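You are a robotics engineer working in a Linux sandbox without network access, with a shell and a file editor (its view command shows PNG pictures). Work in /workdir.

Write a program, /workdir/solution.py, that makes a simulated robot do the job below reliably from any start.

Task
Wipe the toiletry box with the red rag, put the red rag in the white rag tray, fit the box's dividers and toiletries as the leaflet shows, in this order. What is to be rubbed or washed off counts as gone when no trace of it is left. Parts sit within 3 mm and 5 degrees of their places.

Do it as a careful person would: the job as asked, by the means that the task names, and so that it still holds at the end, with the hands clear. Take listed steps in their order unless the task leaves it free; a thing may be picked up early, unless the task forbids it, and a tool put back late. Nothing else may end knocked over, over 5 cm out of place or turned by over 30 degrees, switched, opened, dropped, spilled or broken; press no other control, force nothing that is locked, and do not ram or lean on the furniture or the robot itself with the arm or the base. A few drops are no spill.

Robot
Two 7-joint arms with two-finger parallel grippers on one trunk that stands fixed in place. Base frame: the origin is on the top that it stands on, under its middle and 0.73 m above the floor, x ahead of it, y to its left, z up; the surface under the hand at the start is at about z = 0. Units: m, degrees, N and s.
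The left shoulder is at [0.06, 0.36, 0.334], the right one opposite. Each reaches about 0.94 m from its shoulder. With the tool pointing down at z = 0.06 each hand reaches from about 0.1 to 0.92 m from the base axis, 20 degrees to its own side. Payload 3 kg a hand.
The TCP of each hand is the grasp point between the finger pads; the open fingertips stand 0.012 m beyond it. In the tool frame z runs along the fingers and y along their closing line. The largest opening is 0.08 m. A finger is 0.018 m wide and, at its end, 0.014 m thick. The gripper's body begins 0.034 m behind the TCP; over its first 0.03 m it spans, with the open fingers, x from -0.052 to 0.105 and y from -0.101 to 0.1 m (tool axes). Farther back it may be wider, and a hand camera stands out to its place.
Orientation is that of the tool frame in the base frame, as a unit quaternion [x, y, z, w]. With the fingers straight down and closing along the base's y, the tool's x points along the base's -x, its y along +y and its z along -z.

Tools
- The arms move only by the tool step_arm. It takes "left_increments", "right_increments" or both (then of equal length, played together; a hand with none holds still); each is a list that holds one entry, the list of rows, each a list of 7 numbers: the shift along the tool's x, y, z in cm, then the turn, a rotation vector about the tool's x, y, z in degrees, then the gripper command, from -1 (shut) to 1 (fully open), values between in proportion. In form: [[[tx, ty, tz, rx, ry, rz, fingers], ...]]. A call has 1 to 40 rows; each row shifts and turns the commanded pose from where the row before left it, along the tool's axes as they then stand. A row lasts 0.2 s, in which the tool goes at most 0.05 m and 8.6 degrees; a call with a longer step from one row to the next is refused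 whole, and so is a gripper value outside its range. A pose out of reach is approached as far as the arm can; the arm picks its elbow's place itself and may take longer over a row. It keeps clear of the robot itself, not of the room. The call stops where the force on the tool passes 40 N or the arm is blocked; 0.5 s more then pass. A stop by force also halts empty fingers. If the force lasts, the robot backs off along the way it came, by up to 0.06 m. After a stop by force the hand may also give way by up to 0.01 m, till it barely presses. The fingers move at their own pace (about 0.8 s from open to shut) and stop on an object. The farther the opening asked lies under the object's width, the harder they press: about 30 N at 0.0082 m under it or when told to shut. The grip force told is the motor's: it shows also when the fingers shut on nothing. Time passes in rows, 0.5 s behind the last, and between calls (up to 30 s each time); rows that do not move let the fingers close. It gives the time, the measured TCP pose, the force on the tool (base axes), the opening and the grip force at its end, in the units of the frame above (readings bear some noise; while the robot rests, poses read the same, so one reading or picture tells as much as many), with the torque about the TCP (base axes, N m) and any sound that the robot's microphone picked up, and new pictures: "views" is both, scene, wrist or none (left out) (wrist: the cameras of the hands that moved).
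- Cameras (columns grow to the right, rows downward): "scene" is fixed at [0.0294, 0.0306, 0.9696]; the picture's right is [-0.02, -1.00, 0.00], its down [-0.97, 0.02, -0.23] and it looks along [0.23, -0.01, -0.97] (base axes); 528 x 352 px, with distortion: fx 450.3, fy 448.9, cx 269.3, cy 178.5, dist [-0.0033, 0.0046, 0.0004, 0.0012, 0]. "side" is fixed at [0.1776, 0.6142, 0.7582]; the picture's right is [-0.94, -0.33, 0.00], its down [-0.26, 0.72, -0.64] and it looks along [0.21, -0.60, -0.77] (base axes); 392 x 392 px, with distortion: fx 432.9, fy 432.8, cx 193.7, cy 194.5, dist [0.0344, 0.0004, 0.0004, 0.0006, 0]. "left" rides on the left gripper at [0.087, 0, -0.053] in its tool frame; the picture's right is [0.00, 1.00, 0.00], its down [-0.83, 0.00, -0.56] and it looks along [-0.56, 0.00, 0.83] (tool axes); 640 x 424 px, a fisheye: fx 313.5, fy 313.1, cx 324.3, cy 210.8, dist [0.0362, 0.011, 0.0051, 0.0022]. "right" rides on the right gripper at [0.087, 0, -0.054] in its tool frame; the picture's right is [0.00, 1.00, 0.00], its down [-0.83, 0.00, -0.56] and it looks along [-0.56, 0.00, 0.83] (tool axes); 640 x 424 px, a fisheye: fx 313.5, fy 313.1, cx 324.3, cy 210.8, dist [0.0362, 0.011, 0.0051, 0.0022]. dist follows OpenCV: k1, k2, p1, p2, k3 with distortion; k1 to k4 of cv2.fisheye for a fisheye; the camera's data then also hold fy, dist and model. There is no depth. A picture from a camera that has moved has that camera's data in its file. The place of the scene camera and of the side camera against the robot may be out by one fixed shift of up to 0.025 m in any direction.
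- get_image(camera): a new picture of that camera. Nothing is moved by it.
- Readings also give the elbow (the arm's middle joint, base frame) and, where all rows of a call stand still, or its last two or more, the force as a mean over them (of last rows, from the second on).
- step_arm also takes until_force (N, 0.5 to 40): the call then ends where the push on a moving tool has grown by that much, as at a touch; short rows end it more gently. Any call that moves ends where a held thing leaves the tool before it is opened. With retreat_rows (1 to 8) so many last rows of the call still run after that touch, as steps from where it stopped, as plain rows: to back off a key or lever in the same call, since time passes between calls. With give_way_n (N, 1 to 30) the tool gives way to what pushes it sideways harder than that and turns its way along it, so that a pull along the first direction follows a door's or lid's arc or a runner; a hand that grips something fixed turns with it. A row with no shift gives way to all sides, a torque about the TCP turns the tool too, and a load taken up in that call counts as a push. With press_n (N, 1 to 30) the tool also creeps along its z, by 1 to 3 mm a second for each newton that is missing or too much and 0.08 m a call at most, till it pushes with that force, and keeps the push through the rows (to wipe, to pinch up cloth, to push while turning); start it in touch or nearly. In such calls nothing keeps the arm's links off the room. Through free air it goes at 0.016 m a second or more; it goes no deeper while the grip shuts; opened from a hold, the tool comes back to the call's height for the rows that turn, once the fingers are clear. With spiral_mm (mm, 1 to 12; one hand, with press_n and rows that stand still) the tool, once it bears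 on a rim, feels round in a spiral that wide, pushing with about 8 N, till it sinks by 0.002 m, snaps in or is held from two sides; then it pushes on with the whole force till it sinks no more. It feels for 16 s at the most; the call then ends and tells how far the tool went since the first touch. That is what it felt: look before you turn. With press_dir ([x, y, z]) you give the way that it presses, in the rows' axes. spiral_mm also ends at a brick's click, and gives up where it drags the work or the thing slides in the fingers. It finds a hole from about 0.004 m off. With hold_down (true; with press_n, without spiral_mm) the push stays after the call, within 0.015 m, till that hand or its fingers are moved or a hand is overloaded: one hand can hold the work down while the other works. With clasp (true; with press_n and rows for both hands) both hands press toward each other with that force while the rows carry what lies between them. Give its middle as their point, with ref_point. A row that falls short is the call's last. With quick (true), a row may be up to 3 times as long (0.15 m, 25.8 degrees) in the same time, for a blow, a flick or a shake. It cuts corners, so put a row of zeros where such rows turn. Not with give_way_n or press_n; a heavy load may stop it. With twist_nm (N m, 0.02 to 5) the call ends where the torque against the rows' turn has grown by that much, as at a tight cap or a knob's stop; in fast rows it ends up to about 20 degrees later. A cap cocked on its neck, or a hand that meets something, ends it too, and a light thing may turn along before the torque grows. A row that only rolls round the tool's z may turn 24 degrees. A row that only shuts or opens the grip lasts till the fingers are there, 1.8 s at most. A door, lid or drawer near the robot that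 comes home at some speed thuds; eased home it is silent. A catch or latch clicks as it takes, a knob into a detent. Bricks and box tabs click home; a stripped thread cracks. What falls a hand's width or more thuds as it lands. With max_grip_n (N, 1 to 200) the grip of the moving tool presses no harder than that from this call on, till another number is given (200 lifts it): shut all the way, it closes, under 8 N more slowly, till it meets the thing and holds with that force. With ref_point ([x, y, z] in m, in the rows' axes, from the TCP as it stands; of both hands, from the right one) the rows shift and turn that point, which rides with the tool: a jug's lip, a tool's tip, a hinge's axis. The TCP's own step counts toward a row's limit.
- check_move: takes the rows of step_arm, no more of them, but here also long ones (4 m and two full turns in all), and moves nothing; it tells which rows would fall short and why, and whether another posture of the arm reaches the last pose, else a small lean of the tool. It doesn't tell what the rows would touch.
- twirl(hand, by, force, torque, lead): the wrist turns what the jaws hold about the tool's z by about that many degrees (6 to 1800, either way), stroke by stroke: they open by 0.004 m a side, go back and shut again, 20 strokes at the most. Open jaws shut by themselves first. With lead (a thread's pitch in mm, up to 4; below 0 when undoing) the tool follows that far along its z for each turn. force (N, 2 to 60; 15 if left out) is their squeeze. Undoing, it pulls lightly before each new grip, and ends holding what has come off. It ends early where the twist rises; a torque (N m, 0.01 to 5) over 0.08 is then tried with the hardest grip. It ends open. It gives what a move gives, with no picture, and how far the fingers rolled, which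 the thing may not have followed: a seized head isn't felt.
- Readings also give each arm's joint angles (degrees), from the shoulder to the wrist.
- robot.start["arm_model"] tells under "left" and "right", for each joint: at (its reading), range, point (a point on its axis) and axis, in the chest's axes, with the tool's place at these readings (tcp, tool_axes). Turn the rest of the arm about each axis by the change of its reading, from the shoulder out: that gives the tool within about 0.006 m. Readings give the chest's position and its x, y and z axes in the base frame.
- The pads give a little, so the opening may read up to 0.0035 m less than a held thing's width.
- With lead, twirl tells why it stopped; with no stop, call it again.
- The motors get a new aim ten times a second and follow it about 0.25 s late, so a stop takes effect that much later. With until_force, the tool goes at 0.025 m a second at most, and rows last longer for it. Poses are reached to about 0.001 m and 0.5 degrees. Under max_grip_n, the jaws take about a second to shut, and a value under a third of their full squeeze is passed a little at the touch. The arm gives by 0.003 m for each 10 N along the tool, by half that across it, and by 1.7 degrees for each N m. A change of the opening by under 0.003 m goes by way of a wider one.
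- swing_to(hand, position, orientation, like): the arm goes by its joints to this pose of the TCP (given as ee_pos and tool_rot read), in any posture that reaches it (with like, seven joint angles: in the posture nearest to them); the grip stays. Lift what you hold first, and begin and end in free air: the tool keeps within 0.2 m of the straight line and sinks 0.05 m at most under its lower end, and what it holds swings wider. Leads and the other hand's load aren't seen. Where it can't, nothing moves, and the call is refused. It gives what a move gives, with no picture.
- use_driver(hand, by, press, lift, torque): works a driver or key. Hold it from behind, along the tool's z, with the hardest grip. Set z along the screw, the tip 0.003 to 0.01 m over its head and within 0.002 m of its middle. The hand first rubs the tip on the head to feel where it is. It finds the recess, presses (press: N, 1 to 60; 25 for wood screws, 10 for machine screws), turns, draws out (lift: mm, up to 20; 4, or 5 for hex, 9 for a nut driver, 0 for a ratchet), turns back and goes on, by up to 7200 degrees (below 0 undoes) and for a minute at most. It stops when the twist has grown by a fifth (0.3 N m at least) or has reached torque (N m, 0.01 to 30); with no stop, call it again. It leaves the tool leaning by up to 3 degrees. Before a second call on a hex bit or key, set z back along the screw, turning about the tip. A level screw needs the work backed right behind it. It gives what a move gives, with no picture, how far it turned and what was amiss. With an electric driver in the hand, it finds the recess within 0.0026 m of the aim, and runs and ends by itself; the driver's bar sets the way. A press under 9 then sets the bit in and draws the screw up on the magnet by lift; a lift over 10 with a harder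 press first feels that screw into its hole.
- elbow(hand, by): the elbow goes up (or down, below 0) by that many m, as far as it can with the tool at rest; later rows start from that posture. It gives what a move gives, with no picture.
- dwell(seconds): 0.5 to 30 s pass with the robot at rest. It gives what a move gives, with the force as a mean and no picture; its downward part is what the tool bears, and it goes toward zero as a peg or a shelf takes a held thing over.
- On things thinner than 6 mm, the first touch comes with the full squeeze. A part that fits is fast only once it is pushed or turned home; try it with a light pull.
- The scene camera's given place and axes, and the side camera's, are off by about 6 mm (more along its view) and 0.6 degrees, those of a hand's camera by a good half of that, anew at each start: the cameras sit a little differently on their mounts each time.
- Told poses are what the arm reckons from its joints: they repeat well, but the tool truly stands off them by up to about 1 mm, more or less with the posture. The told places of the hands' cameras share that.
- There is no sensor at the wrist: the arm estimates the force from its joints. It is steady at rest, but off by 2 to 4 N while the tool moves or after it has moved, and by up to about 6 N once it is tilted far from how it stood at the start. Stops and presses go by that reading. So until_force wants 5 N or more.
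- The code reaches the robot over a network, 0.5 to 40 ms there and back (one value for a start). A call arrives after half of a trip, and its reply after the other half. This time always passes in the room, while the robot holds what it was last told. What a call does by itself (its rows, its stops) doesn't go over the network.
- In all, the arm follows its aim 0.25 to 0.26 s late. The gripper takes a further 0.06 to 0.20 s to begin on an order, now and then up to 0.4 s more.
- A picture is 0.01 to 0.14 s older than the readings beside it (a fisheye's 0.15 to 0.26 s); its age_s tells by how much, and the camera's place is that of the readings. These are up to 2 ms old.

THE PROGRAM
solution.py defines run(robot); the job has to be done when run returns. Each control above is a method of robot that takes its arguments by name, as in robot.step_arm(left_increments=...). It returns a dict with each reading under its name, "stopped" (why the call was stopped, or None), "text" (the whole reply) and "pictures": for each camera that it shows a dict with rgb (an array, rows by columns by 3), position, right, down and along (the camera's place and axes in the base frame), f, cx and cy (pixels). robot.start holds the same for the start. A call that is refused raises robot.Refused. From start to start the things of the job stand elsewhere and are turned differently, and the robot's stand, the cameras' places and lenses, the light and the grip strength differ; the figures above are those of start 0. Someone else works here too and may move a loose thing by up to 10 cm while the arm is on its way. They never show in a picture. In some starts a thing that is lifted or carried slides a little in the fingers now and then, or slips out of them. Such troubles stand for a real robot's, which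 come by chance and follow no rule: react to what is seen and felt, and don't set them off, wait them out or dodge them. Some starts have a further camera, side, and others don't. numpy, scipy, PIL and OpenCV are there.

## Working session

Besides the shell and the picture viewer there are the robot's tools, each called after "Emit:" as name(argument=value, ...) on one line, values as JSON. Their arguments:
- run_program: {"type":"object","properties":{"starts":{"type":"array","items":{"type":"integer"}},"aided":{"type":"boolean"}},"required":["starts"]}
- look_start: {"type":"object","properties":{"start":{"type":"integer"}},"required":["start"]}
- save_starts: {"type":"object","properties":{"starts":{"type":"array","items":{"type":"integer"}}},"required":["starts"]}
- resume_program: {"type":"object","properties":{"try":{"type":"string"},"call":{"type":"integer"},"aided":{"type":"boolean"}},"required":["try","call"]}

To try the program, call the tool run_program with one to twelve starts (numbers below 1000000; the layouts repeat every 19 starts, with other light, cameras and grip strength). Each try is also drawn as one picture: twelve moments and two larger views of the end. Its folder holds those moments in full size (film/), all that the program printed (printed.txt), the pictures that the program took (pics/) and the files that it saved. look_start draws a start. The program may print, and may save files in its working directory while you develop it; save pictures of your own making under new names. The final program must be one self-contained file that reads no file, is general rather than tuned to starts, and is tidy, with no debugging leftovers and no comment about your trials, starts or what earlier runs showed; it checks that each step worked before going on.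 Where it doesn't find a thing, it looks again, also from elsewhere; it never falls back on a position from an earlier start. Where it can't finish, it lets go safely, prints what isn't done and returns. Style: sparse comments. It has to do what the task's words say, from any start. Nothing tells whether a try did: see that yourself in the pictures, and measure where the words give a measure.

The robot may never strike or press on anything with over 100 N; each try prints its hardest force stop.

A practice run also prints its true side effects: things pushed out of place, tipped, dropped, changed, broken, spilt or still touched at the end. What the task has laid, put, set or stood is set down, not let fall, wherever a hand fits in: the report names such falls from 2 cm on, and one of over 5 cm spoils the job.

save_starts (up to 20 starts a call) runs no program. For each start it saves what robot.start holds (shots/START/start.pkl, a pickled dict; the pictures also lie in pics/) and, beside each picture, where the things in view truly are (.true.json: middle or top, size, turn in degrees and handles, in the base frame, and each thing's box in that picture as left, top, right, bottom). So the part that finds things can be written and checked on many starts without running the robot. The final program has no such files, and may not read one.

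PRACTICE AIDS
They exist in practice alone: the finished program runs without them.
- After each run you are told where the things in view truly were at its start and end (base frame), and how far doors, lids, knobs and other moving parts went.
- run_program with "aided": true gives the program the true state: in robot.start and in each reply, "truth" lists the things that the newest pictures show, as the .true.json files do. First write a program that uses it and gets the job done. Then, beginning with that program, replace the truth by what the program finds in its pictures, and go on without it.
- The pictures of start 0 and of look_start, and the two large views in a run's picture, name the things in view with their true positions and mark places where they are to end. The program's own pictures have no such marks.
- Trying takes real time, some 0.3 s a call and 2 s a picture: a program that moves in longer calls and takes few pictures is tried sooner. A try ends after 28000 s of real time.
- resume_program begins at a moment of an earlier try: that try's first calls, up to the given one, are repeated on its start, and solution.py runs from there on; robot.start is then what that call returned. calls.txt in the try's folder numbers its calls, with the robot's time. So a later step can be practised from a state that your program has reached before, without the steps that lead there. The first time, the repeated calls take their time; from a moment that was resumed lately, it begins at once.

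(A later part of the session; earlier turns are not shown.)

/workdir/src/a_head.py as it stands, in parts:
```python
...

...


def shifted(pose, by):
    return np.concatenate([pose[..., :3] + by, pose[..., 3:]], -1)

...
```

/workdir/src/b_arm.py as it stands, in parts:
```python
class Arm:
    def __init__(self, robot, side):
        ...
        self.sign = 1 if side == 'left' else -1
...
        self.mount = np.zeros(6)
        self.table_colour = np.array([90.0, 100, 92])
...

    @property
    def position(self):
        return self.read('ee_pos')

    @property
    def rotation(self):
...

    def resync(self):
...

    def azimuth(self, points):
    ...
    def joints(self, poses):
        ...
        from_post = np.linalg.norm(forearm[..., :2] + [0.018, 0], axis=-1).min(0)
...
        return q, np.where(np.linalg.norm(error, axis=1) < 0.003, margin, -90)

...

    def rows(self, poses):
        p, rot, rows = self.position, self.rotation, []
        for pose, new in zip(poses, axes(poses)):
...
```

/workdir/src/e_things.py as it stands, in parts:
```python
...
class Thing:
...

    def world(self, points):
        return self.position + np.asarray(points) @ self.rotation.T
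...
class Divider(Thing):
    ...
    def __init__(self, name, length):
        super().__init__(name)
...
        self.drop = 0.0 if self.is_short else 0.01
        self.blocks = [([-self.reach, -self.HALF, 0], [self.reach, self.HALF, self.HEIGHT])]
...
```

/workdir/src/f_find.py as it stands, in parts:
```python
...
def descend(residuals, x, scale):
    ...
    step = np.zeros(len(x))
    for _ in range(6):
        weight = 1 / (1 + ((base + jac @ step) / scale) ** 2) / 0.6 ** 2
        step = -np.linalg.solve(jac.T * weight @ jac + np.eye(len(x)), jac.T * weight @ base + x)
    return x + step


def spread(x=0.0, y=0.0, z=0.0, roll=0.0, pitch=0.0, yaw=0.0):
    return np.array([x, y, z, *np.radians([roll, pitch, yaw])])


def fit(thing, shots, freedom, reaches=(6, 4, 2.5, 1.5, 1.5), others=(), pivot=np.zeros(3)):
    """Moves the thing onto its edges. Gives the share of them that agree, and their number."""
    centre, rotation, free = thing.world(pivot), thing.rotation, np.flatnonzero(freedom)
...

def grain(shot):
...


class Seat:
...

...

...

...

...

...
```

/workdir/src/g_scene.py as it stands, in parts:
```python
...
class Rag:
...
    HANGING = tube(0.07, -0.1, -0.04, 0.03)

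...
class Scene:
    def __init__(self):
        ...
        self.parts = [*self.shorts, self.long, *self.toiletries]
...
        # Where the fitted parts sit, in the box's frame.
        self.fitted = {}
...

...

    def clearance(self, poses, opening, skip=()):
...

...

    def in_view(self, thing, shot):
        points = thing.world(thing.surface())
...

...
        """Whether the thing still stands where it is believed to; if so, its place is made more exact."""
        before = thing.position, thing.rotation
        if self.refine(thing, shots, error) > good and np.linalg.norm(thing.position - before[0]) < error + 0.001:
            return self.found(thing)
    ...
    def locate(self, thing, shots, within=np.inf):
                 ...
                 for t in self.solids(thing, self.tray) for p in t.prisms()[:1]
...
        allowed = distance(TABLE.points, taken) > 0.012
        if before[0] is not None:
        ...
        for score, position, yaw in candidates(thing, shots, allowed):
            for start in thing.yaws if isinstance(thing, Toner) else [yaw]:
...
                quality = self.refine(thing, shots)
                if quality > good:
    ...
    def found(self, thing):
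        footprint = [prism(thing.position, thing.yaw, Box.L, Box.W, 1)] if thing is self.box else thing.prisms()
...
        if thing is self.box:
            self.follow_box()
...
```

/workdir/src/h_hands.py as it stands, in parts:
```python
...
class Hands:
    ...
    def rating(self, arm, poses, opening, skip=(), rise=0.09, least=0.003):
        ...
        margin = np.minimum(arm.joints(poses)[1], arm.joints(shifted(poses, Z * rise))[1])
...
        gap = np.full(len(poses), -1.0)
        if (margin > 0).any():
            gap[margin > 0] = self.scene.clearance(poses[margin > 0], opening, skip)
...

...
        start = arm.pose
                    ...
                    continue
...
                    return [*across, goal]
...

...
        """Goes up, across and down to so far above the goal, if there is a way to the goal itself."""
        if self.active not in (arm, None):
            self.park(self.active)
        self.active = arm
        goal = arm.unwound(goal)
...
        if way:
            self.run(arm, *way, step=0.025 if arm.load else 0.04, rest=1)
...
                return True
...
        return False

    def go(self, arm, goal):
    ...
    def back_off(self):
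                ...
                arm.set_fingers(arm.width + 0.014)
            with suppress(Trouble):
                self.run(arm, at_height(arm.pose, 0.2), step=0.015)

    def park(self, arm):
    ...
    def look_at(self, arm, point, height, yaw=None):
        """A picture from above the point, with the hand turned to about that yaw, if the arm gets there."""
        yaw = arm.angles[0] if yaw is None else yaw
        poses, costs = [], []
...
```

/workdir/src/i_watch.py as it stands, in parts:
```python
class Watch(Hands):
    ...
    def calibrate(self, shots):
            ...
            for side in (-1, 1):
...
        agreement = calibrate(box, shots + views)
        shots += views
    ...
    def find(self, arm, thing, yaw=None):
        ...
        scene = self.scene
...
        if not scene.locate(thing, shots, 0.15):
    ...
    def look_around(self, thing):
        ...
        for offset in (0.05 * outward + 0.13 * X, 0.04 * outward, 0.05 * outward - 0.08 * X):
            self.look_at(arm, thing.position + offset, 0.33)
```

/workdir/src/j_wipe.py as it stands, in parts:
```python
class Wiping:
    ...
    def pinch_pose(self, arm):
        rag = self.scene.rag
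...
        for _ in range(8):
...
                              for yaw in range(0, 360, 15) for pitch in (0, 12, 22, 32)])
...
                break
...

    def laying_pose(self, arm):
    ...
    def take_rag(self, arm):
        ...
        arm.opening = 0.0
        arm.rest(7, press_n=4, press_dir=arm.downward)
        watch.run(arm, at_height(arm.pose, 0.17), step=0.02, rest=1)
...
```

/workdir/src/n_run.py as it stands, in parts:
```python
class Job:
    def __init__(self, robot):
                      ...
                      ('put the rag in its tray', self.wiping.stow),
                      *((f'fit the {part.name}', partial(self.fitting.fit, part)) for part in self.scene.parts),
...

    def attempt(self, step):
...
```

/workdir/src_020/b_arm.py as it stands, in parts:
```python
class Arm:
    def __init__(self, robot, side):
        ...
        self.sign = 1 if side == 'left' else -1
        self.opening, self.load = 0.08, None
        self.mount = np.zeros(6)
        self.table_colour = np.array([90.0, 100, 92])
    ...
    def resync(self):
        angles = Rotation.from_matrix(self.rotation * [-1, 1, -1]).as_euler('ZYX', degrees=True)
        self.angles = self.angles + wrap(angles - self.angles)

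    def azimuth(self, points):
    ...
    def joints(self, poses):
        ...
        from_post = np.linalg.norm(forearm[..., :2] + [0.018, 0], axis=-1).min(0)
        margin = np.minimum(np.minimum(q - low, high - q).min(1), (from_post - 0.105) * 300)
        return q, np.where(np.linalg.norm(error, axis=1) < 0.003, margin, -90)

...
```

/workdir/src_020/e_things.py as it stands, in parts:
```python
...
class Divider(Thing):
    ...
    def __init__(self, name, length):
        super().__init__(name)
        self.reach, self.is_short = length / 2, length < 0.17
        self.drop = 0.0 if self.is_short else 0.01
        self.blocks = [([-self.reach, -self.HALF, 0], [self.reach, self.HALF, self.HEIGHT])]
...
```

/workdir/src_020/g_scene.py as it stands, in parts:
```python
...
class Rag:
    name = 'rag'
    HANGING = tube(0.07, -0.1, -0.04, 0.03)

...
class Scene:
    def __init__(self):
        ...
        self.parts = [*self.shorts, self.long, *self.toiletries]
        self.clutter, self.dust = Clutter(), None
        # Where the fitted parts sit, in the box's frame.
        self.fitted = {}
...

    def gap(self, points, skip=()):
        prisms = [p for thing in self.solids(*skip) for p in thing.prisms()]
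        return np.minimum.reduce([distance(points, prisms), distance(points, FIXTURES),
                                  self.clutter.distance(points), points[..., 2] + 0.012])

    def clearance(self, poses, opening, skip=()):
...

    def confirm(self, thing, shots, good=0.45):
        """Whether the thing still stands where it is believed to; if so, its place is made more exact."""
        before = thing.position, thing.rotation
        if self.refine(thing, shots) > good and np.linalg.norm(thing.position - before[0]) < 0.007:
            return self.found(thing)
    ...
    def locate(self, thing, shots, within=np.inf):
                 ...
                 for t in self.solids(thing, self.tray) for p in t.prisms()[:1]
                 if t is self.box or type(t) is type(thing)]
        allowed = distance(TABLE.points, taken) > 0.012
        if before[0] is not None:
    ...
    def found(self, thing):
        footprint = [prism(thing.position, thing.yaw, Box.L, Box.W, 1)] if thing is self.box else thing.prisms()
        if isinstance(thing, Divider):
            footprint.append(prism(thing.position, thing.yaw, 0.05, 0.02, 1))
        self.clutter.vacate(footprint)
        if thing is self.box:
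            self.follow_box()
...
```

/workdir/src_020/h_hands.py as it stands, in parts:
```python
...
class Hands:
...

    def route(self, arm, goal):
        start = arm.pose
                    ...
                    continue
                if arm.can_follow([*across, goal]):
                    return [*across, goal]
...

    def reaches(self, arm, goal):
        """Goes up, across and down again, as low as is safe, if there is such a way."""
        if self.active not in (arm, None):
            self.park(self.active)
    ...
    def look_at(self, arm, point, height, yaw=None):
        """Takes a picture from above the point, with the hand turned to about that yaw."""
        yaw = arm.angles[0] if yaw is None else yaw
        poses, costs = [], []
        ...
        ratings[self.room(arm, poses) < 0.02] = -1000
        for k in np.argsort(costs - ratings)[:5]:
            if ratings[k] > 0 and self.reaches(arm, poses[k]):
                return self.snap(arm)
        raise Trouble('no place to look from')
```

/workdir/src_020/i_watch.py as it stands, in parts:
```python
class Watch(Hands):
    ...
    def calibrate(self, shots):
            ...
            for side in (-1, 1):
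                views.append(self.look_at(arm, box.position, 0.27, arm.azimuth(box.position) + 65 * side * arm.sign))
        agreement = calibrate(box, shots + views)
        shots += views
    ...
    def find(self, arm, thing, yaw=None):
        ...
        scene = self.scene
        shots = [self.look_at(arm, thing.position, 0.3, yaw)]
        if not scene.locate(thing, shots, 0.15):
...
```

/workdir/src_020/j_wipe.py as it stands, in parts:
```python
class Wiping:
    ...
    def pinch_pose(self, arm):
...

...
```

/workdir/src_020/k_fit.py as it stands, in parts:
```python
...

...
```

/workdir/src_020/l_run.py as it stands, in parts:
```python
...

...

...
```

```bash
cd /workdir; cp -r src src_020; git init -q 2>/dev/null; python3 - <<'E'
from sub import *
sub('src/b_arm.py',
("""        self.opening, self.load = 0.08, None
""","""        self.opening, self.load, self.refused = 0.08, None, []
"""),
("""        margin = np.minimum(np.minimum(q - low, high - q).min(1), (from_post - 0.105) * 300)
""","""        links = np.concatenate([forearm, np.linspace(lines[6][1], tcp, 3)[:2]])
        from_other = np.linalg.norm(links[..., :2] - self.shoulder[:2] * [1, -1], axis=-1).min(0)
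        margin = np.minimum.reduce([np.minimum(q - low, high - q).min(1), (from_post - 0.105) * 300,
                                    (from_other - 0.165) * 250])
"""),
("""    def rows(self, poses):
""","""    def was_refused(self, poses):
        return (abs(poses[:, None] - np.reshape(self.refused, (-1, 6))) < [0.02, 0.02, 0.1, 20, 7, 7]).all(2).any(1)

    def rows(self, poses):
"""))
sub('src/h_hands.py',
("""        gap = np.full(len(poses), -1.0)
""","""        margin[arm.was_refused(poses)] = -1
        gap = np.full(len(poses), -1.0)
"""),
("def route(self, arm, goal):","def route(self, arm, goal, beyond):"),
("if arm.can_follow([*across, goal]):","if arm.can_follow([*across, goal, shifted(goal, Z * beyond)]):"),
("""    def reaches(self, arm, goal):
        \"\"\"Goes up, across and down again, as low as is safe, if there is such a way.\"\"\"
""","""    def reaches(self, arm, goal, above=0.0):
        \"\"\"Goes up, across and down to so far above the goal, if there is a way to the goal itself.\"\"\"
"""),
("""        goal = arm.unwound(goal)
        way = self.route(arm, goal)
        if way is not None:
            self.run(arm, *way, step=0.025 if arm.load else 0.04, rest=1)
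        return way is not None and np.linalg.norm(arm.position - goal[:3]) < 0.01
""","""        goal = arm.unwound(goal)
        way = self.route(arm, shifted(goal, Z * above), -above)
        if way:
            self.run(arm, *way, step=0.025 if arm.load else 0.04, rest=1)
            if np.linalg.norm(arm.position - way[-1][:3]) < 0.01:
                return True
        arm.refused.append(goal)
        return False
"""),
("""        \"\"\"Takes a picture from above the point, with the hand turned to about that yaw.\"\"\"
""","""        \"\"\"A picture from above the point, with the hand turned to about that yaw, if the arm gets there.\"\"\"
"""),
("""        for k in np.argsort(costs - ratings)[:5]:
            if ratings[k] > 0 and self.reaches(arm, poses[k]):
                return self.snap(arm)
        raise Trouble('no place to look from')
""","""        for _ in range(6):
            ratings[arm.was_refused(poses)] = -1000
            k = np.argmax(ratings - costs)
            if ratings[k] > 0 and self.reaches(arm, poses[k]):
                return self.snap(arm)

    def view(self, arm, point, yaw=None):
        shot = self.look_at(arm, point, 0.3, yaw)
        if not shot and not self.other(arm).load:
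            shot = self.look_at(self.other(arm), point, 0.3)
        return shot or self.look_at(arm, 0.75 * point + [0.08, 0, 0], 0.38) or self.snap(arm)
"""))
sub('src/i_watch.py',
("shots = [self.look_at(arm, thing.position, 0.3, yaw)]","shots = [self.view(arm, thing.position, yaw)]"),
("""            with suppress(Trouble):
                self.look_at(arm, thing.position + offset, 0.33)
""","""            self.look_at(arm, thing.position + offset, 0.33)
"""),
("""                views.append(self.look_at(arm, box.position, 0.27, arm.azimuth(box.position) + 65 * side * arm.sign))
""","""                yaw = arm.azimuth(box.position) + 65 * side * arm.sign
                views.append(self.look_at(arm, box.position, 0.27, yaw) or self.view(arm, box.position))
"""))
sub('src/g_scene.py',
("""        self.clutter, self.dust = Clutter(), None
""","""        self.clutter, self.dust, self.holder = Clutter(), None, {}
"""),
("""        prisms = [p for thing in self.solids(*skip) for p in thing.prisms()]
        return np.minimum.reduce([distance(points, prisms), distance(points, FIXTURES),
                                  self.clutter.distance(points), points[..., 2] + 0.012])
""","""        prisms = [*FIXTURES, *self.holder.values(), *(p for thing in self.solids(*skip) for p in thing.prisms())]
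        return np.minimum.reduce([distance(points, prisms), self.clutter.distance(points), points[..., 2] + 0.012])
"""),
("""    def confirm(self, thing, shots, good=0.45):""","""    def confirm(self, thing, shots, good=0.45, error=0.006):"""),
("""self.refine(thing, shots) > good and np.linalg.norm(thing.position - before[0]) < 0.007:""","""self.refine(thing, shots, error) > good and np.linalg.norm(thing.position - before[0]) < error + 0.001:"""),
("""                 if t is self.box or type(t) is type(thing)]
""","""                 if type(t) is type(thing) or (t is self.box and thing not in self.toiletries)]
"""),
("""            for start in thing.yaws if isinstance(thing, Toner) else [yaw]:
                thing.put(position, start)
""","""            for start in thing.yaws if isinstance(thing, Toner) else [yaw]:
                thing.put(position + Z * Box.FLOOR * (thing in self.toiletries and self.in_box(position)), start)
"""),
("""    def in_view(self""","""    def in_box(self, point):
        return bool((abs(self.box.local(point)[:2]) < [Box.L, Box.W]).all())

    def in_view(self"""),
("""        if isinstance(thing, Divider):
            footprint.append(prism(thing.position, thing.yaw, 0.05, 0.02, 1))
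        self.clutter.vacate(footprint)
""","""        if thing.foot:
            self.holder[thing] = prism(thing.position, thing.yaw, 0.05, 0.022, 0.02)
        self.clutter.vacate([*footprint, *self.holder.values()])
"""),
("""    name = 'rag'
""","""    name, foot = 'rag', 0.0
"""))
sub('src/j_wipe.py',
("""        point = rag.cells[(rag.depth - 0.6 * np.linalg.norm(rag.cells - rag.position, axis=1)).argmax()]
        poses = np.array([pose_at(point + Z * 0.023, yaw, pitch) for yaw in range(0, 360, 15) for pitch in (0, 12, 22, 32)])
        return self.best(arm, poses, 0.15 * abs(poses[:, 4] - 12), self.OPENING)
""","""        merits = rag.depth - 0.6 * np.linalg.norm(rag.cells - rag.position, axis=1)
        for _ in range(8):
            point = rag.cells[merits.argmax()]
            poses = np.array([pose_at(point + Z * 0.023, yaw, pitch)
                              for yaw in range(0, 360, 15) for pitch in (0, 12, 22, 32)])
            pose, rating = self.best(arm, poses, 0.15 * abs(poses[:, 4] - 12), self.OPENING)
            if rating > -500:
                break
            merits[np.linalg.norm(rag.cells - point, axis=1) < 0.013] = -1
        return pose, rating - 200 * np.linalg.norm(point - rag.position)
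"""))
open('src/f_find.py','a').write('''

def grain(shot):
    """Stripes, outlines and cross edges, each freed of the lighting."""
    light, slopes = np.log(shot.channel('any') + 6), []
    for blur, order, window in (((1.5, 0.8), (0, 1), (4, 2.5)), ((1.2, 2.5), (1, 0), (12, 3))):
        slope = ndimage.gaussian_filter(light, blur, order=order)
        slopes.append(slope / (np.sqrt(ndimage.gaussian_filter(slope ** 2, window)) + 0.012))
    return np.dstack([slopes[0], abs(slopes[0]), abs(slopes[1])])


class Seat:
    """How a divider sat in the fingers when it was taken, and how its upper edge looked then."""
    DROPS = np.arange(-0.005, 0.0255, 0.001)
    PIVOTS = np.r_[-39:-12:3, -12:13, 15:40:3]

    def __init__(self, part, shot):
        self.part, self.shot, self.position, self.rotation = part, shot, part.position, part.rotation
        self.tcp, eye = part.local(shot.tcp), part.local(shot.origin)
        side = np.sign(eye[0] - self.tcp[0])
        x = eye[0] - side * np.tan(np.linspace(-0.3, 1.25, 120)) * (eye[2] - part.HEIGHT)
        grid = np.meshgrid(x[abs(x) < part.reach + 0.003], np.linspace(-0.0036, 0.0036, 25), [part.HEIGHT])
        points = np.stack(grid, -1).reshape(-1, 3)
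        self.points = points[shot.project(part.world(points))[:, 1] > 3] - self.tcp
        x, y = side * self.points[:, 0], abs(self.points[:, 1] + self.tcp[1])
        self.weights = np.stack([y < 0.0022, x > 0.014, y < 0.0018], -1)
        self.look = self.features(grain(shot), self.points)

    def features(self, image, points):
        values = self.shot.sample(image, self.position + (points + self.tcp) @ self.rotation.T)
        values = (values - (values * self.weights).sum(-2, keepdims=True) / self.weights.sum(0)) * self.weights
        return unit(values.reshape(*values.shape[:-2], -1))

    def update(self, shot):
        """Puts the divider where it now hangs, and tells whether it is still held well."""
        image, part = grain(shot), self.part

        def match(pivot, bend):
            points = Rotation.from_euler('yz', [pivot, bend], degrees=True).apply(self.points)
            return self.features(image, points - Z * self.DROPS[:, None, None]) @ self.look

        scores = np.max([[match(pivot, bend) for pivot in self.PIVOTS] for bend in (-0.4, -0.2, 0, 0.2, 0.4)], 0)
        i, j = np.unravel_index(scores.argmax(), scores.shape)
        still = abs(self.DROPS) + abs(np.radians(self.PIVOTS))[:, None] * part.reach < 0.0026
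        pivot, drop = (self.PIVOTS[i], self.DROPS[j]) if scores.max() > scores[still].max() + 0.02 else (0, 0)
        rotation = shot.tool @ self.shot.tool.T @ self.rotation
        part.rotation = rotation @ Rotation.from_euler('y', pivot, degrees=True).as_matrix()
        part.position = shot.tcp - rotation[:, 2] * drop - part.rotation @ self.tcp
        return scores.max() > 0.42 and abs(pivot) < 4 and drop < 0.0065
''')
E
git mv 2>/dev/null; rm -rf .git; rm src/k_fit.py; mv src/l_run.py src/n_run.py
cat > src/k_move.py <<'E'


def pose_for(arm, position, rotation):
    """The pose that brings the arm's load to that place."""
    change = rotation @ arm.load.rotation.T
    return arm.unwound(pose_from(position + change @ (arm.position - arm.load.position), change @ arm.rotation))


def moved_with(pose, before, after):
    """The pose that keeps to an upright thing as it goes from one position and yaw to another."""
    turned = after[1] - before[1]
    return pose_at(after[0] + turn(turned) @ (pose[:3] - before[0]), pose[3] + turned, *pose[4:])


Hold = namedtuple('Hold', 'arm grip pose')


class Mover:
    """Picks parts up and sets them down."""
    SPARE = 0.018

    def __init__(self, watch):
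        self.watch, self.scene = watch, watch.scene
        self.grip = self.seat = None

    def plan(self, part, position, yaw, skip=()):
        """The best hold for taking the part to that place, if there is any."""
        turns, skip = np.arange(0, 360, part.symmetry), [part, *skip]
        best, choice = -500, None
        for arm in self.watch.arms:
            for width, grips in groupby(part.grips(), lambda grip: grip.width):
                grips = list(grips)
                takes = arm.unwound([g.pose(part.position, part.yaw + k) for g in grips for k in turns])
                leaves = arm.unwound([g.pose(position + Z * part.drop, yaw + k) for g in grips for k in turns])
                take = self.watch.rating(arm, takes, width + self.SPARE, skip).reshape(len(grips), -1)
                leave = self.watch.rating(arm, leaves, width + 0.012, skip, least=0.001).reshape(len(grips), -1)
                total = take + (leave.max(1) + [g.merit for g in grips])[:, None] + 2 * (arm is self.watch.active)
                if total.max() > best:
                    best, choice = total.max(), Hold(arm, grips[total.argmax() // len(turns)], takes[total.argmax()])
        return choice

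    def blockers(self, feasible, keep=None):
        loose = [t for t in self.scene.toiletries if t not in self.scene.fitted and t is not keep]
        return next((skip for n in (1, 2, 3) for skip in combinations(loose, n) if feasible(skip)), ())

    def clear_way(self, feasible, thing):
        """Makes room for work at the thing: by a closer look, or by setting toiletries aside."""
        result = feasible(())
        if not result:
            self.watch.look_around(thing)
        for _ in range(4):
            result = result or feasible(())
            if result:
                return result
            loose = thing in self.scene.toiletries and thing not in self.scene.fitted
            if not any(self.set_aside(other) for other in [*self.blockers(feasible, thing), *[thing] * loose]):
                break
        raise Trouble(f'no room for the hand at the {thing.name}')

    def free_spots(self, thing):
        scene = self.scene
        spots = Grid([0.16, -0.3], [0.48, 0.4], 0.02).points.reshape(-1, 3)
        room = np.minimum(scene.gap(spots + Z * 0.03, [thing]), distance(spots, scene.rag.prisms()))
        slack = distance(spots, [prism(scene.box.position, scene.box.yaw, Box.L + 0.04, Box.W + 0.01, 1)], 1) - 0.06
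        for other in scene.solids(thing, scene.box, scene.tray, *scene.fitted):
            apart = 0.15 if isinstance(other, Divider) else 0.1
            slack = np.minimum(slack, np.linalg.norm(spots - other.position, axis=1) - apart)
        for arm in self.watch.arms:
            slack = np.minimum(slack, np.linalg.norm(spots[:, :2] - arm.shoulder[:2], axis=1) - 0.3)
        away = np.linalg.norm(spots - thing.position, axis=1)
        usable = (room > thing.width / 2 + 0.014) & (slack > -0.04) & (away > 0.04)
        return spots[usable][np.argsort((away - 10 * np.minimum(slack, 0.01))[usable])]

    def set_aside(self, thing):
        for spot in self.free_spots(thing)[:40:4]:
            if self.plan(thing, spot, thing.yaw):
                arm = self.pick(thing, lambda: (spot, thing.yaw))
                self.set_down(arm, pose_for(arm, *self.carry(arm, spot, thing.yaw, 0.04)))
                return True
        return False

    def pick(self, part, target):
        """Takes up a part that stands upright, with a hold that suits the place where it is to go."""
        seen_by = None
        for _ in range(10):
            hold = self.clear_way(lambda skip: self.plan(part, *target(), skip), part)
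            before = part.position, part.yaw
            if seen_by is not hold.arm:
                self.watch.find(hold.arm, part, hold.pose[3])
                seen_by = hold.arm
            elif self.hover(part, hold):
                if self.scene.confirm(part, [self.watch.snap(hold.arm)]):
                    yaw = before[1] + (0 if part.is_round else wrap(part.yaw - before[1], part.symmetry))
                    self.grasp(part, hold._replace(pose=moved_with(hold.pose, before, (part.position, yaw))))
                    self.watch.run(hold.arm, shifted(hold.arm.pose, Z * 0.025), step=0.008)
                    return hold.arm
                seen_by = None
        raise Trouble(f'the hand does not get to the {part.name}')

    def hover(self, part, hold):
        hold.arm.opening = hold.grip.width + self.SPARE
        return self.watch.reaches(hold.arm, hold.pose, part.top + 0.03 - hold.pose[2])

    def grasp(self, part, hold):
        watch, (arm, grip, pose) = self.watch, hold
        watch.run(arm, shifted(pose, Z * 0.03), step=0.02)
        if watch.run(arm, pose, until_force=12):
            raise Trouble(f'the hand met something at the {part.name}')
        arm.settle(pose)
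        arm.set_fingers(0)
        if not -0.0045 < arm.width - grip.width < 0.002:
            raise Trouble(f'the fingers did not get the {part.name}')
        across = arm.rotation[:, 1]
        part.position = part.position - across * (across @ (part.position - arm.position))
        if grip.width == part.width and not part.is_round:
            part.put(part.position, part.yaw + wrap(heading(across) - 90 - part.yaw, part.symmetry))
        arm.load, self.grip, part.foot = part, grip, 0.0
        self.scene.fitted.pop(part, None)
        if isinstance(part, Divider):
            self.seat = Seat(part, watch.snap(arm))

    def carry(self, arm, position, yaw, above):
        """Brings the load above its place, and gives the way that it is to be turned there."""
        part = arm.load
        rotations = [turn(yaw + k) for k in range(0, 360, part.symmetry)]
        poses = np.array([pose_for(arm, position + Z * part.drop, rotation) for rotation in rotations])
        ratings = self.watch.rating(arm, poses, arm.width + 0.014, [part], least=-0.002)
        ratings -= 0.02 * abs(poses[:, 3] - arm.angles[0])
        for k in np.argsort(-ratings)[:6]:
            if ratings[k] > -500 and self.watch.reaches(arm, poses[k], above):
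                return position, rotations[k]
        self.put_away(arm)
        raise Trouble(f'no way to carry the {part.name} with this hold')

    def set_down(self, arm, pose):
        """Lowers a toiletry until it stands, and lets it go."""
        watch, part = self.watch, arm.load
        level = (part.position + pose[:3] - arm.position)[2]
        if arm.position[2] > pose[2] + 0.008 and watch.lower(arm, shifted(pose, Z * 0.005), 8) > 0.03:
            raise Trouble(f'the {part.name} met something on its way down')
        if arm.position[2] < pose[2] + 0.0065:
            arm.settle(shifted(pose, Z * 0.004), 0.0005)
            watch.run(arm, shifted(pose, -Z * 0.003), step=0.002, until_force=6)
        part.put([*(part.position + pose[:3] - arm.position)[:2], level], part.yaw)
        self.let_go(arm)

    def let_go(self, arm):
        part, arm.load = arm.load, None
        arm.set_fingers(arm.width + 0.014)
        self.watch.run(arm, at_height(arm.pose, part.top + 0.03), step=0.02)

    def room_on_table(self, arm):
        """Poses that stand the load on the table where it can be taken up again, the best first."""
        scene, part = self.scene, arm.load
        spots = Grid([0.12, -0.45], [0.55, 0.45], 0.02).points.reshape(-1, 3)
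        half = np.array(part.blocks[0][1]) * [1, 1, 0] + [0.012, 0, 0]
        outline = shell(Z * 0.005 - half, Z * 0.005 + half, 0.02)
        places = []
        for yaw in range(0, 360, 15):
            points = spots[:, None] + outline @ turn(yaw).T
            room = np.minimum(scene.gap(points, [part], table=False), distance(points, scene.rag.prisms())).min(1)
            places += [(spot, yaw, gap) for spot, gap in zip(spots, room) if gap > 0.015]
        poses = np.array([pose_for(arm, spot, turn(yaw)) for spot, yaw, _ in places]).reshape(-1, 6)
        ratings = self.watch.rating(arm, poses, arm.width + 0.02, [part], least=0.006)
        ratings += [300 * gap - 25 * np.linalg.norm(spot - part.position) for spot, _, gap in places]
        return poses[[k for k in np.argsort(-ratings)[:60:6] if ratings[k] > -500]]

    def put_away(self, arm):
        """Stands the load on the table. A divider that hangs askew is levelled there in a loose grip."""
        watch, part = self.watch, arm.load
        watch.back_off()
        pose = next((pose for pose in self.room_on_table(arm) if watch.reaches(arm, pose, 0.08)), None)
        if pose is None:
            raise Trouble(f'no room to put the {part.name} down')
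        if not isinstance(part, Divider):
            return self.set_down(arm, pose)
        spot = (part.position + pose[:3] - arm.position) * [1, 1, 0]
        watch.lower(arm, shifted(pose, Z * 0.004), 6)
        arm.move(at_height(pose, 0.022), step=0.003, until_force=14, max_grip_n=6)
        arm.rest(1, max_grip_n=200)
        part.put(spot, part.yaw)
        self.let_go(arm)
E
cat > src/l_fit.py <<'E'


class Fitting:
    # From the leaflet: each part's place and turn in the box's frame.
    SLOTS = [([Box.SLOT_X, 0, Box.FLOOR], 90), ([-Box.SLOT_X, 0, Box.FLOOR], 90), ([0, 0, Box.FLOOR], 0)]
    CELLS = [([0, -0.033, Box.FLOOR], 0), ([0.0702, 0.033, Box.FLOOR], 0), ([-0.0702, 0.033, Box.FLOOR], 0)]

    def __init__(self, watch, mover):
        self.watch, self.mover, self.scene = watch, mover, watch.scene
        self.places = dict(zip(self.scene.parts, self.SLOTS + self.CELLS))

    def target(self, part):
        position, yaw = self.places[part]
        return self.scene.box.world(position), self.scene.box.yaw + yaw

    def place(self, part):
        """The part's place, turned the way nearest to how the part stands."""
        box, (position, yaw) = self.scene.box, self.places[part]
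        now = part.yaw - box.yaw
        return box.world(position), box.rotation @ turn(now + wrap(yaw - now, part.symmetry) * (not part.is_round))

    def sight(self, arm, error):
        """Measures the box from close by, and checks that a held divider has kept its seat."""
        part, shot = arm.load, self.watch.snap(arm)
        if isinstance(part, Divider) and not self.mover.seat.update(shot):
            self.mover.put_away(arm)
            raise Trouble(f'the {part.name} slid in the fingers')
        return self.scene.confirm(self.scene.box, [shot], 0.5, error)

    def bring(self, arm):
        """Takes the load to just above its place."""
        watch, part, box = self.watch, arm.load, self.scene.box
        for _ in range(4):
            self.mover.carry(arm, *self.target(part), 0.15 - part.drop)
            if self.sight(arm, 0.006):
                aside = -0.003 * box.rotation[:, 1] * isinstance(part, Divider)
                if watch.lower(arm, shifted(pose_for(arm, *self.place(part)), Z * 0.085 + aside)) > 0.004:
                    raise Trouble(f'the {part.name} met something on its way down')
                if self.sight(arm, 0.0015):
                    return
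            watch.find(arm, box)
        raise Trouble('the box is not where it was')

    def feel_in(self, arm, sweep):
        """Sweeps the lower end of the tilted divider into its slot, and then the other end.

        The sweeps go by position: a steady push on one end would turn the divider in the fingers.
        """
        watch, part = self.watch, arm.load
        position, rotation = self.place(part)
        # At the tall wall there is no room for a lower end, which leans outward.
        upper_end = self.scene.box.rotation[:, 1] if part.is_short else arm.position - part.position
        sign = -np.sign(rotation[:, 0] @ upper_end) or 1

        def pose(*millimetres):
            along, first_up, second_up, first_aside, second_aside = np.array([*millimetres, 0, 0][:5]) / 1000
            slope = sign * np.array([first_aside - second_aside, second_up - first_up]) / (2 * part.reach)
            shift = [sign * along, (first_aside + second_aside) / 2, Box.RIM - Box.FLOOR + (first_up + second_up) / 2]
            return pose_for(arm, position + rotation @ shift, rotation @ Rotation.from_euler('zy', slope).as_matrix())

        def search(start, end, shares):
            wave = sweep * np.sin(np.arange(1, 37) * np.pi / 6) * np.minimum(1, np.arange(35, -1, -1) / 8)
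            watch.run(arm, *[pose(*p, *np.multiply(shares, w)) for p, w in zip(np.linspace(start, end, 36), wave)])

        watch.run(arm, pose(2 * part.is_short, 6, 14), step=0.01)
        watch.run(arm, pose(-1.5, 3, 11), step=0.002)
        search([-1.5, 2, 10], [-1.5, -4.5, 4], [1, 0])
        along = -1 if part.is_short else 1.2
        if not part.is_short:
            search([-1.5, -4.5, 4], [along, -5.5, 3], [0.7, 0])
        search([along, -5.5, 2], [1.5 * along, -7, -5], [0, 1])
        watch.run(arm, pose(along, -11, -11), step=0.002)
        self.sight(arm, 0.0015)
        return pose(along, *[1000 * (part.drop - part.height)] * 2)

    def slide_down(self, arm, goal):
        """Slides the divider down its slots, and rocks it where it sticks."""
        for _ in range(3):
            if self.watch.lower(arm, goal, 12) < 0.008:
                return True
            self.sight(arm, 0.0015)
            k = np.arange(1, 25)[:, None]
            waves = np.sin(k * [0.55, 1.15, 0, 0, 0.8, 0]) * np.minimum(1, (24 - k) / 4)
            self.watch.run(arm, *at_height(goal + waves * [0.0012, 0.0012, 0, 0, 1.2, 0], arm.position[2]),
                           press_n=7, press_dir=arm.downward)
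        return False

    def push_home(self, arm, part):
        """Presses on the divider with the shut fingers, and tells how far it then stands above the rim."""
        below_tcp = -(finger_points(0) @ arm.rotation.T)[:, 2].min()
        flush = pose_at(self.target(part)[0] + Z * (part.height + below_tcp), *arm.angles)
        arm.set_fingers(0)
        self.watch.run(arm, shifted(flush, Z * (0.012 + part.drop)), step=0.01)
        for force in (10, 20):
            self.watch.run(arm, shifted(flush, -Z * 0.008), step=0.002, until_force=force)
            proud = arm.position[2] - flush[2]
            if proud < 0.0015:
                break
        self.watch.run(arm, shifted(flush, Z * 0.035), step=0.02)
        return proud

    def insert(self, arm):
        part = arm.load
        self.bring(arm)
        part.tries += 1
        if not self.slide_down(arm, self.feel_in(arm, min(1.5 + part.tries, 4.5))):
            self.mover.put_away(arm)
            raise Trouble(f'the {part.name} did not go into its slots')
        part.put(self.target(part)[0] + Z * part.drop, part.yaw)
        self.mover.let_go(arm)
        proud = self.push_home(arm, part)
        position, part.rotation = self.place(part)
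        part.position = position + Z * max(proud, 0)
        if proud > 0.002:
            raise Trouble(f'the {part.name} is not home')
        self.note_fitted(part)

    def note_fitted(self, part):
        box = self.scene.box
        self.scene.fitted[part] = box.local(part.position), box.rotation.T @ part.rotation

    def error(self, part):
        """How far a part is off its place, as a share of what is allowed."""
        position, rotation = self.place(part)
        turned = abs(wrap(part.yaw - heading(rotation[:, 0])))
        return max(np.linalg.norm((part.position - position)[:2]) / 0.003, turned / 5)

    def inspect(self, arm, part):
        """Measures a toiletry against the box from two sides."""
        scene, shots = self.scene, []
        for _ in range(2):
            shots.append(self.watch.view(arm, part.position, arm.angles[0] + 90 * len(shots) * arm.sign))
            if not scene.locate(scene.box, shots, 0.15):
                self.watch.search(scene.box)
                shots = []
        if not (shots and scene.locate(part, shots, 0.03)):
            self.watch.find(arm, part)
        if self.error(part) > 5:
            scene.fitted.pop(part, None)
            raise Trouble(f'the {part.name} does not stand in its cell')
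        self.note_fitted(part)

    def adjust(self, part, hold=None):
        """Shifts a toiletry by what it is off, where possible with the very hold that set it down."""
        watch, mover = self.watch, self.mover
        for tries in range(6):
            self.inspect(hold.arm if hold else watch.active or watch.left, part)
            if self.error(part) < 0.5 + 0.07 * tries:
                return
            if not hold or np.linalg.norm((hold.pose[:3] - part.position)[:2]) > 0.01:
                hold = mover.clear_way(lambda skip: mover.plan(part, *self.target(part), skip), part)
            position, rotation = self.place(part)
            yaw = part.yaw + wrap(heading(rotation[:, 0]) - part.yaw)
            goal = moved_with(hold.pose, (part.position, part.yaw), ([*position[:2], part.position[2]], yaw))
            if not (mover.hover(part, hold) and self.scene.confirm(part, [watch.snap(hold.arm)])):
                hold = None
                continue
            mover.grasp(part, hold)
            watch.run(hold.arm, shifted(hold.pose, Z * 0.004), shifted(goal, Z * 0.004), step=0.002)
            mover.set_down(hold.arm, goal)
            self.note_fitted(part)
            hold = hold._replace(pose=goal)
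        raise Trouble(f'the {part.name} is not quite in its place')

    def fit(self, part):
        if part in self.scene.fitted:
            return self.adjust(part)
        arm = self.watch.holder()
        if arm and arm.load is not part:
            self.mover.put_away(arm)
        arm = self.watch.holder() or self.mover.pick(part, lambda: self.target(part))
        if isinstance(part, Divider):
            return self.insert(arm)
        self.bring(arm)
        pose = pose_for(arm, *self.place(part))
        self.mover.set_down(arm, pose)
        self.note_fitted(part)
        self.adjust(part, Hold(arm, self.mover.grip, pose))
E
python3 - <<'E'
from sub import *
sub('src/a_head.py',("""def shifted(pose, by):""","""def pose_from(point, rotation):
    return np.concatenate([point, Rotation.from_matrix(rotation * [-1, 1, -1]).as_euler('ZYX', degrees=True)], -1)


def shifted(pose, by):"""))
sub('src/b_arm.py',("""        angles = Rotation.from_matrix(self.rotation * [-1, 1, -1]).as_euler('ZYX', degrees=True)
        self.angles = self.angles + wrap(angles - self.angles)
""","""        self.angles = self.angles + wrap(pose_from(self.position, self.rotation)[3:] - self.angles)
"""),("""    def resync(self):""","""    @property
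    def downward(self):
        return (-Z @ self.rotation).tolist()

    def resync(self):"""))
s=open('src/j_wipe.py').read().replace("(-Z @ arm.rotation).tolist()","arm.downward"); open('src/j_wipe.py','w').write(s)
sub('src/e_things.py',("""    def world(self, points):""","""    @property
    def top(self):
        return self.world(self.surface())[:, 2].max()

    def world(self, points):"""),
("""        self.reach, self.is_short = length / 2, length < 0.17
""","""        self.reach, self.is_short, self.tries = length / 2, length < 0.17, 0
"""))
sub('src/g_scene.py',("def gap(self, points, skip=()):","def gap(self, points, skip=(), table=True):"),
("""        return np.minimum.reduce([distance(points, prisms), self.clutter.distance(points), points[..., 2] + 0.012])
""","""        gap = np.minimum(distance(points, prisms), self.clutter.distance(points))
        return np.minimum(gap, points[..., 2] + 0.012) if table else gap
"""))
sub('src/n_run.py',("""            del self.steps[0]
""","""            del self.steps[0]
            for arm in self.watch.arms:
                arm.refused.clear()
"""),
("""for part in self.scene.parts)]
""","""for part in self.scene.parts),
                      *((f'check the {part.name}', partial(self.fitting.fit, part)) for part in self.scene.toiletries[:2])]
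"""))
E
grep -n "def grips" -A6 src/e_things.py | head -3; sed -n '/def prisms/,/return parts/p' src/e_things.py | head -3
```

```text
91:    def grips(self):
92-        own = [prism([0, 0], 0, *((0, 0, high[2], high[0]) if self.is_round else high)) for _, high in self.blocks]
93-        grips = [Grip(twist, pitch, height, offset, width, merit - self.PITCH_COST * abs(pitch - 8))
    def prisms(self):
        if self.rotation[2, 2] < 0.98:
            points = self.world(self.surface())
```

```bash
cd /workdir; ls; wc -l src/*.py *.py
```

```text
data.py
dbg.py
dust.py
ex1_body.py
ex2_body.py
ex3_body.py
ex4_body.py
ex5_body.py
ex6_body.py
ex7_body.py
exp_a.py
exp_b.py
exp_c.py
exp_collect.py
exp_dbg.py
exp_div.py
exp_post.py
explib.py
fitgeo.py
floor.py
held.py
mont.py
off.py
off2.py
off3.py
pics
prep.py
rep.py
replay.py
runs
shots
showlog.py
solution.py
src
src_020
start0
sub.py
t1.py
t2.py
t3.py
t4.py
t5.py
t6.py
t7.py
t_sol.py
test_vis.py
tune.py
v
vis0.py
vis1.py
    65 src/a_head.py
   138 src/b_arm.py
    65 src/c_space.py
   119 src/d_shot.py
   265 src/e_things.py
   203 src/f_find.py
   153 src/g_scene.py
   158 src/h_hands.py
    69 src/i_watch.py
   146 src/j_wipe.py
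   182 src/k_move.py
   178 src/l_fit.py
    41 src/n_run.py
    22 data.py
    14 dbg.py
    22 dust.py
    17 ex1_body.py
    12 ex2_body.py
    19 ex3_body.py
    15 ex4_body.py
    28 ex5_body.py
    21 ex6_body.py
    29 ex7_body.py
    19 exp_a.py
    45 exp_b.py
    15 exp_c.py
    53 exp_collect.py
    65 exp_dbg.py
     8 exp_div.py
    21 exp_post.py
    41 explib.py
    37 fitgeo.py
    16 floor.py
    26 held.py
    11 mont.py
    32 off.py
    25 off2.py
     7 off3.py
    15 prep.py
    22 rep.py
    15 replay.py
     8 showlog.py
  1730 solution.py
     8 sub.py
    10 t1.py
    24 t2.py
     5 t3.py
    18 t4.py
    20 t5.py
    33 t6.py
     6 t7.py
  1646 t_sol.py
    28 test_vis.py
    47 tune.py
    19 vis0.py
    58 vis1.py
  6114 total
```

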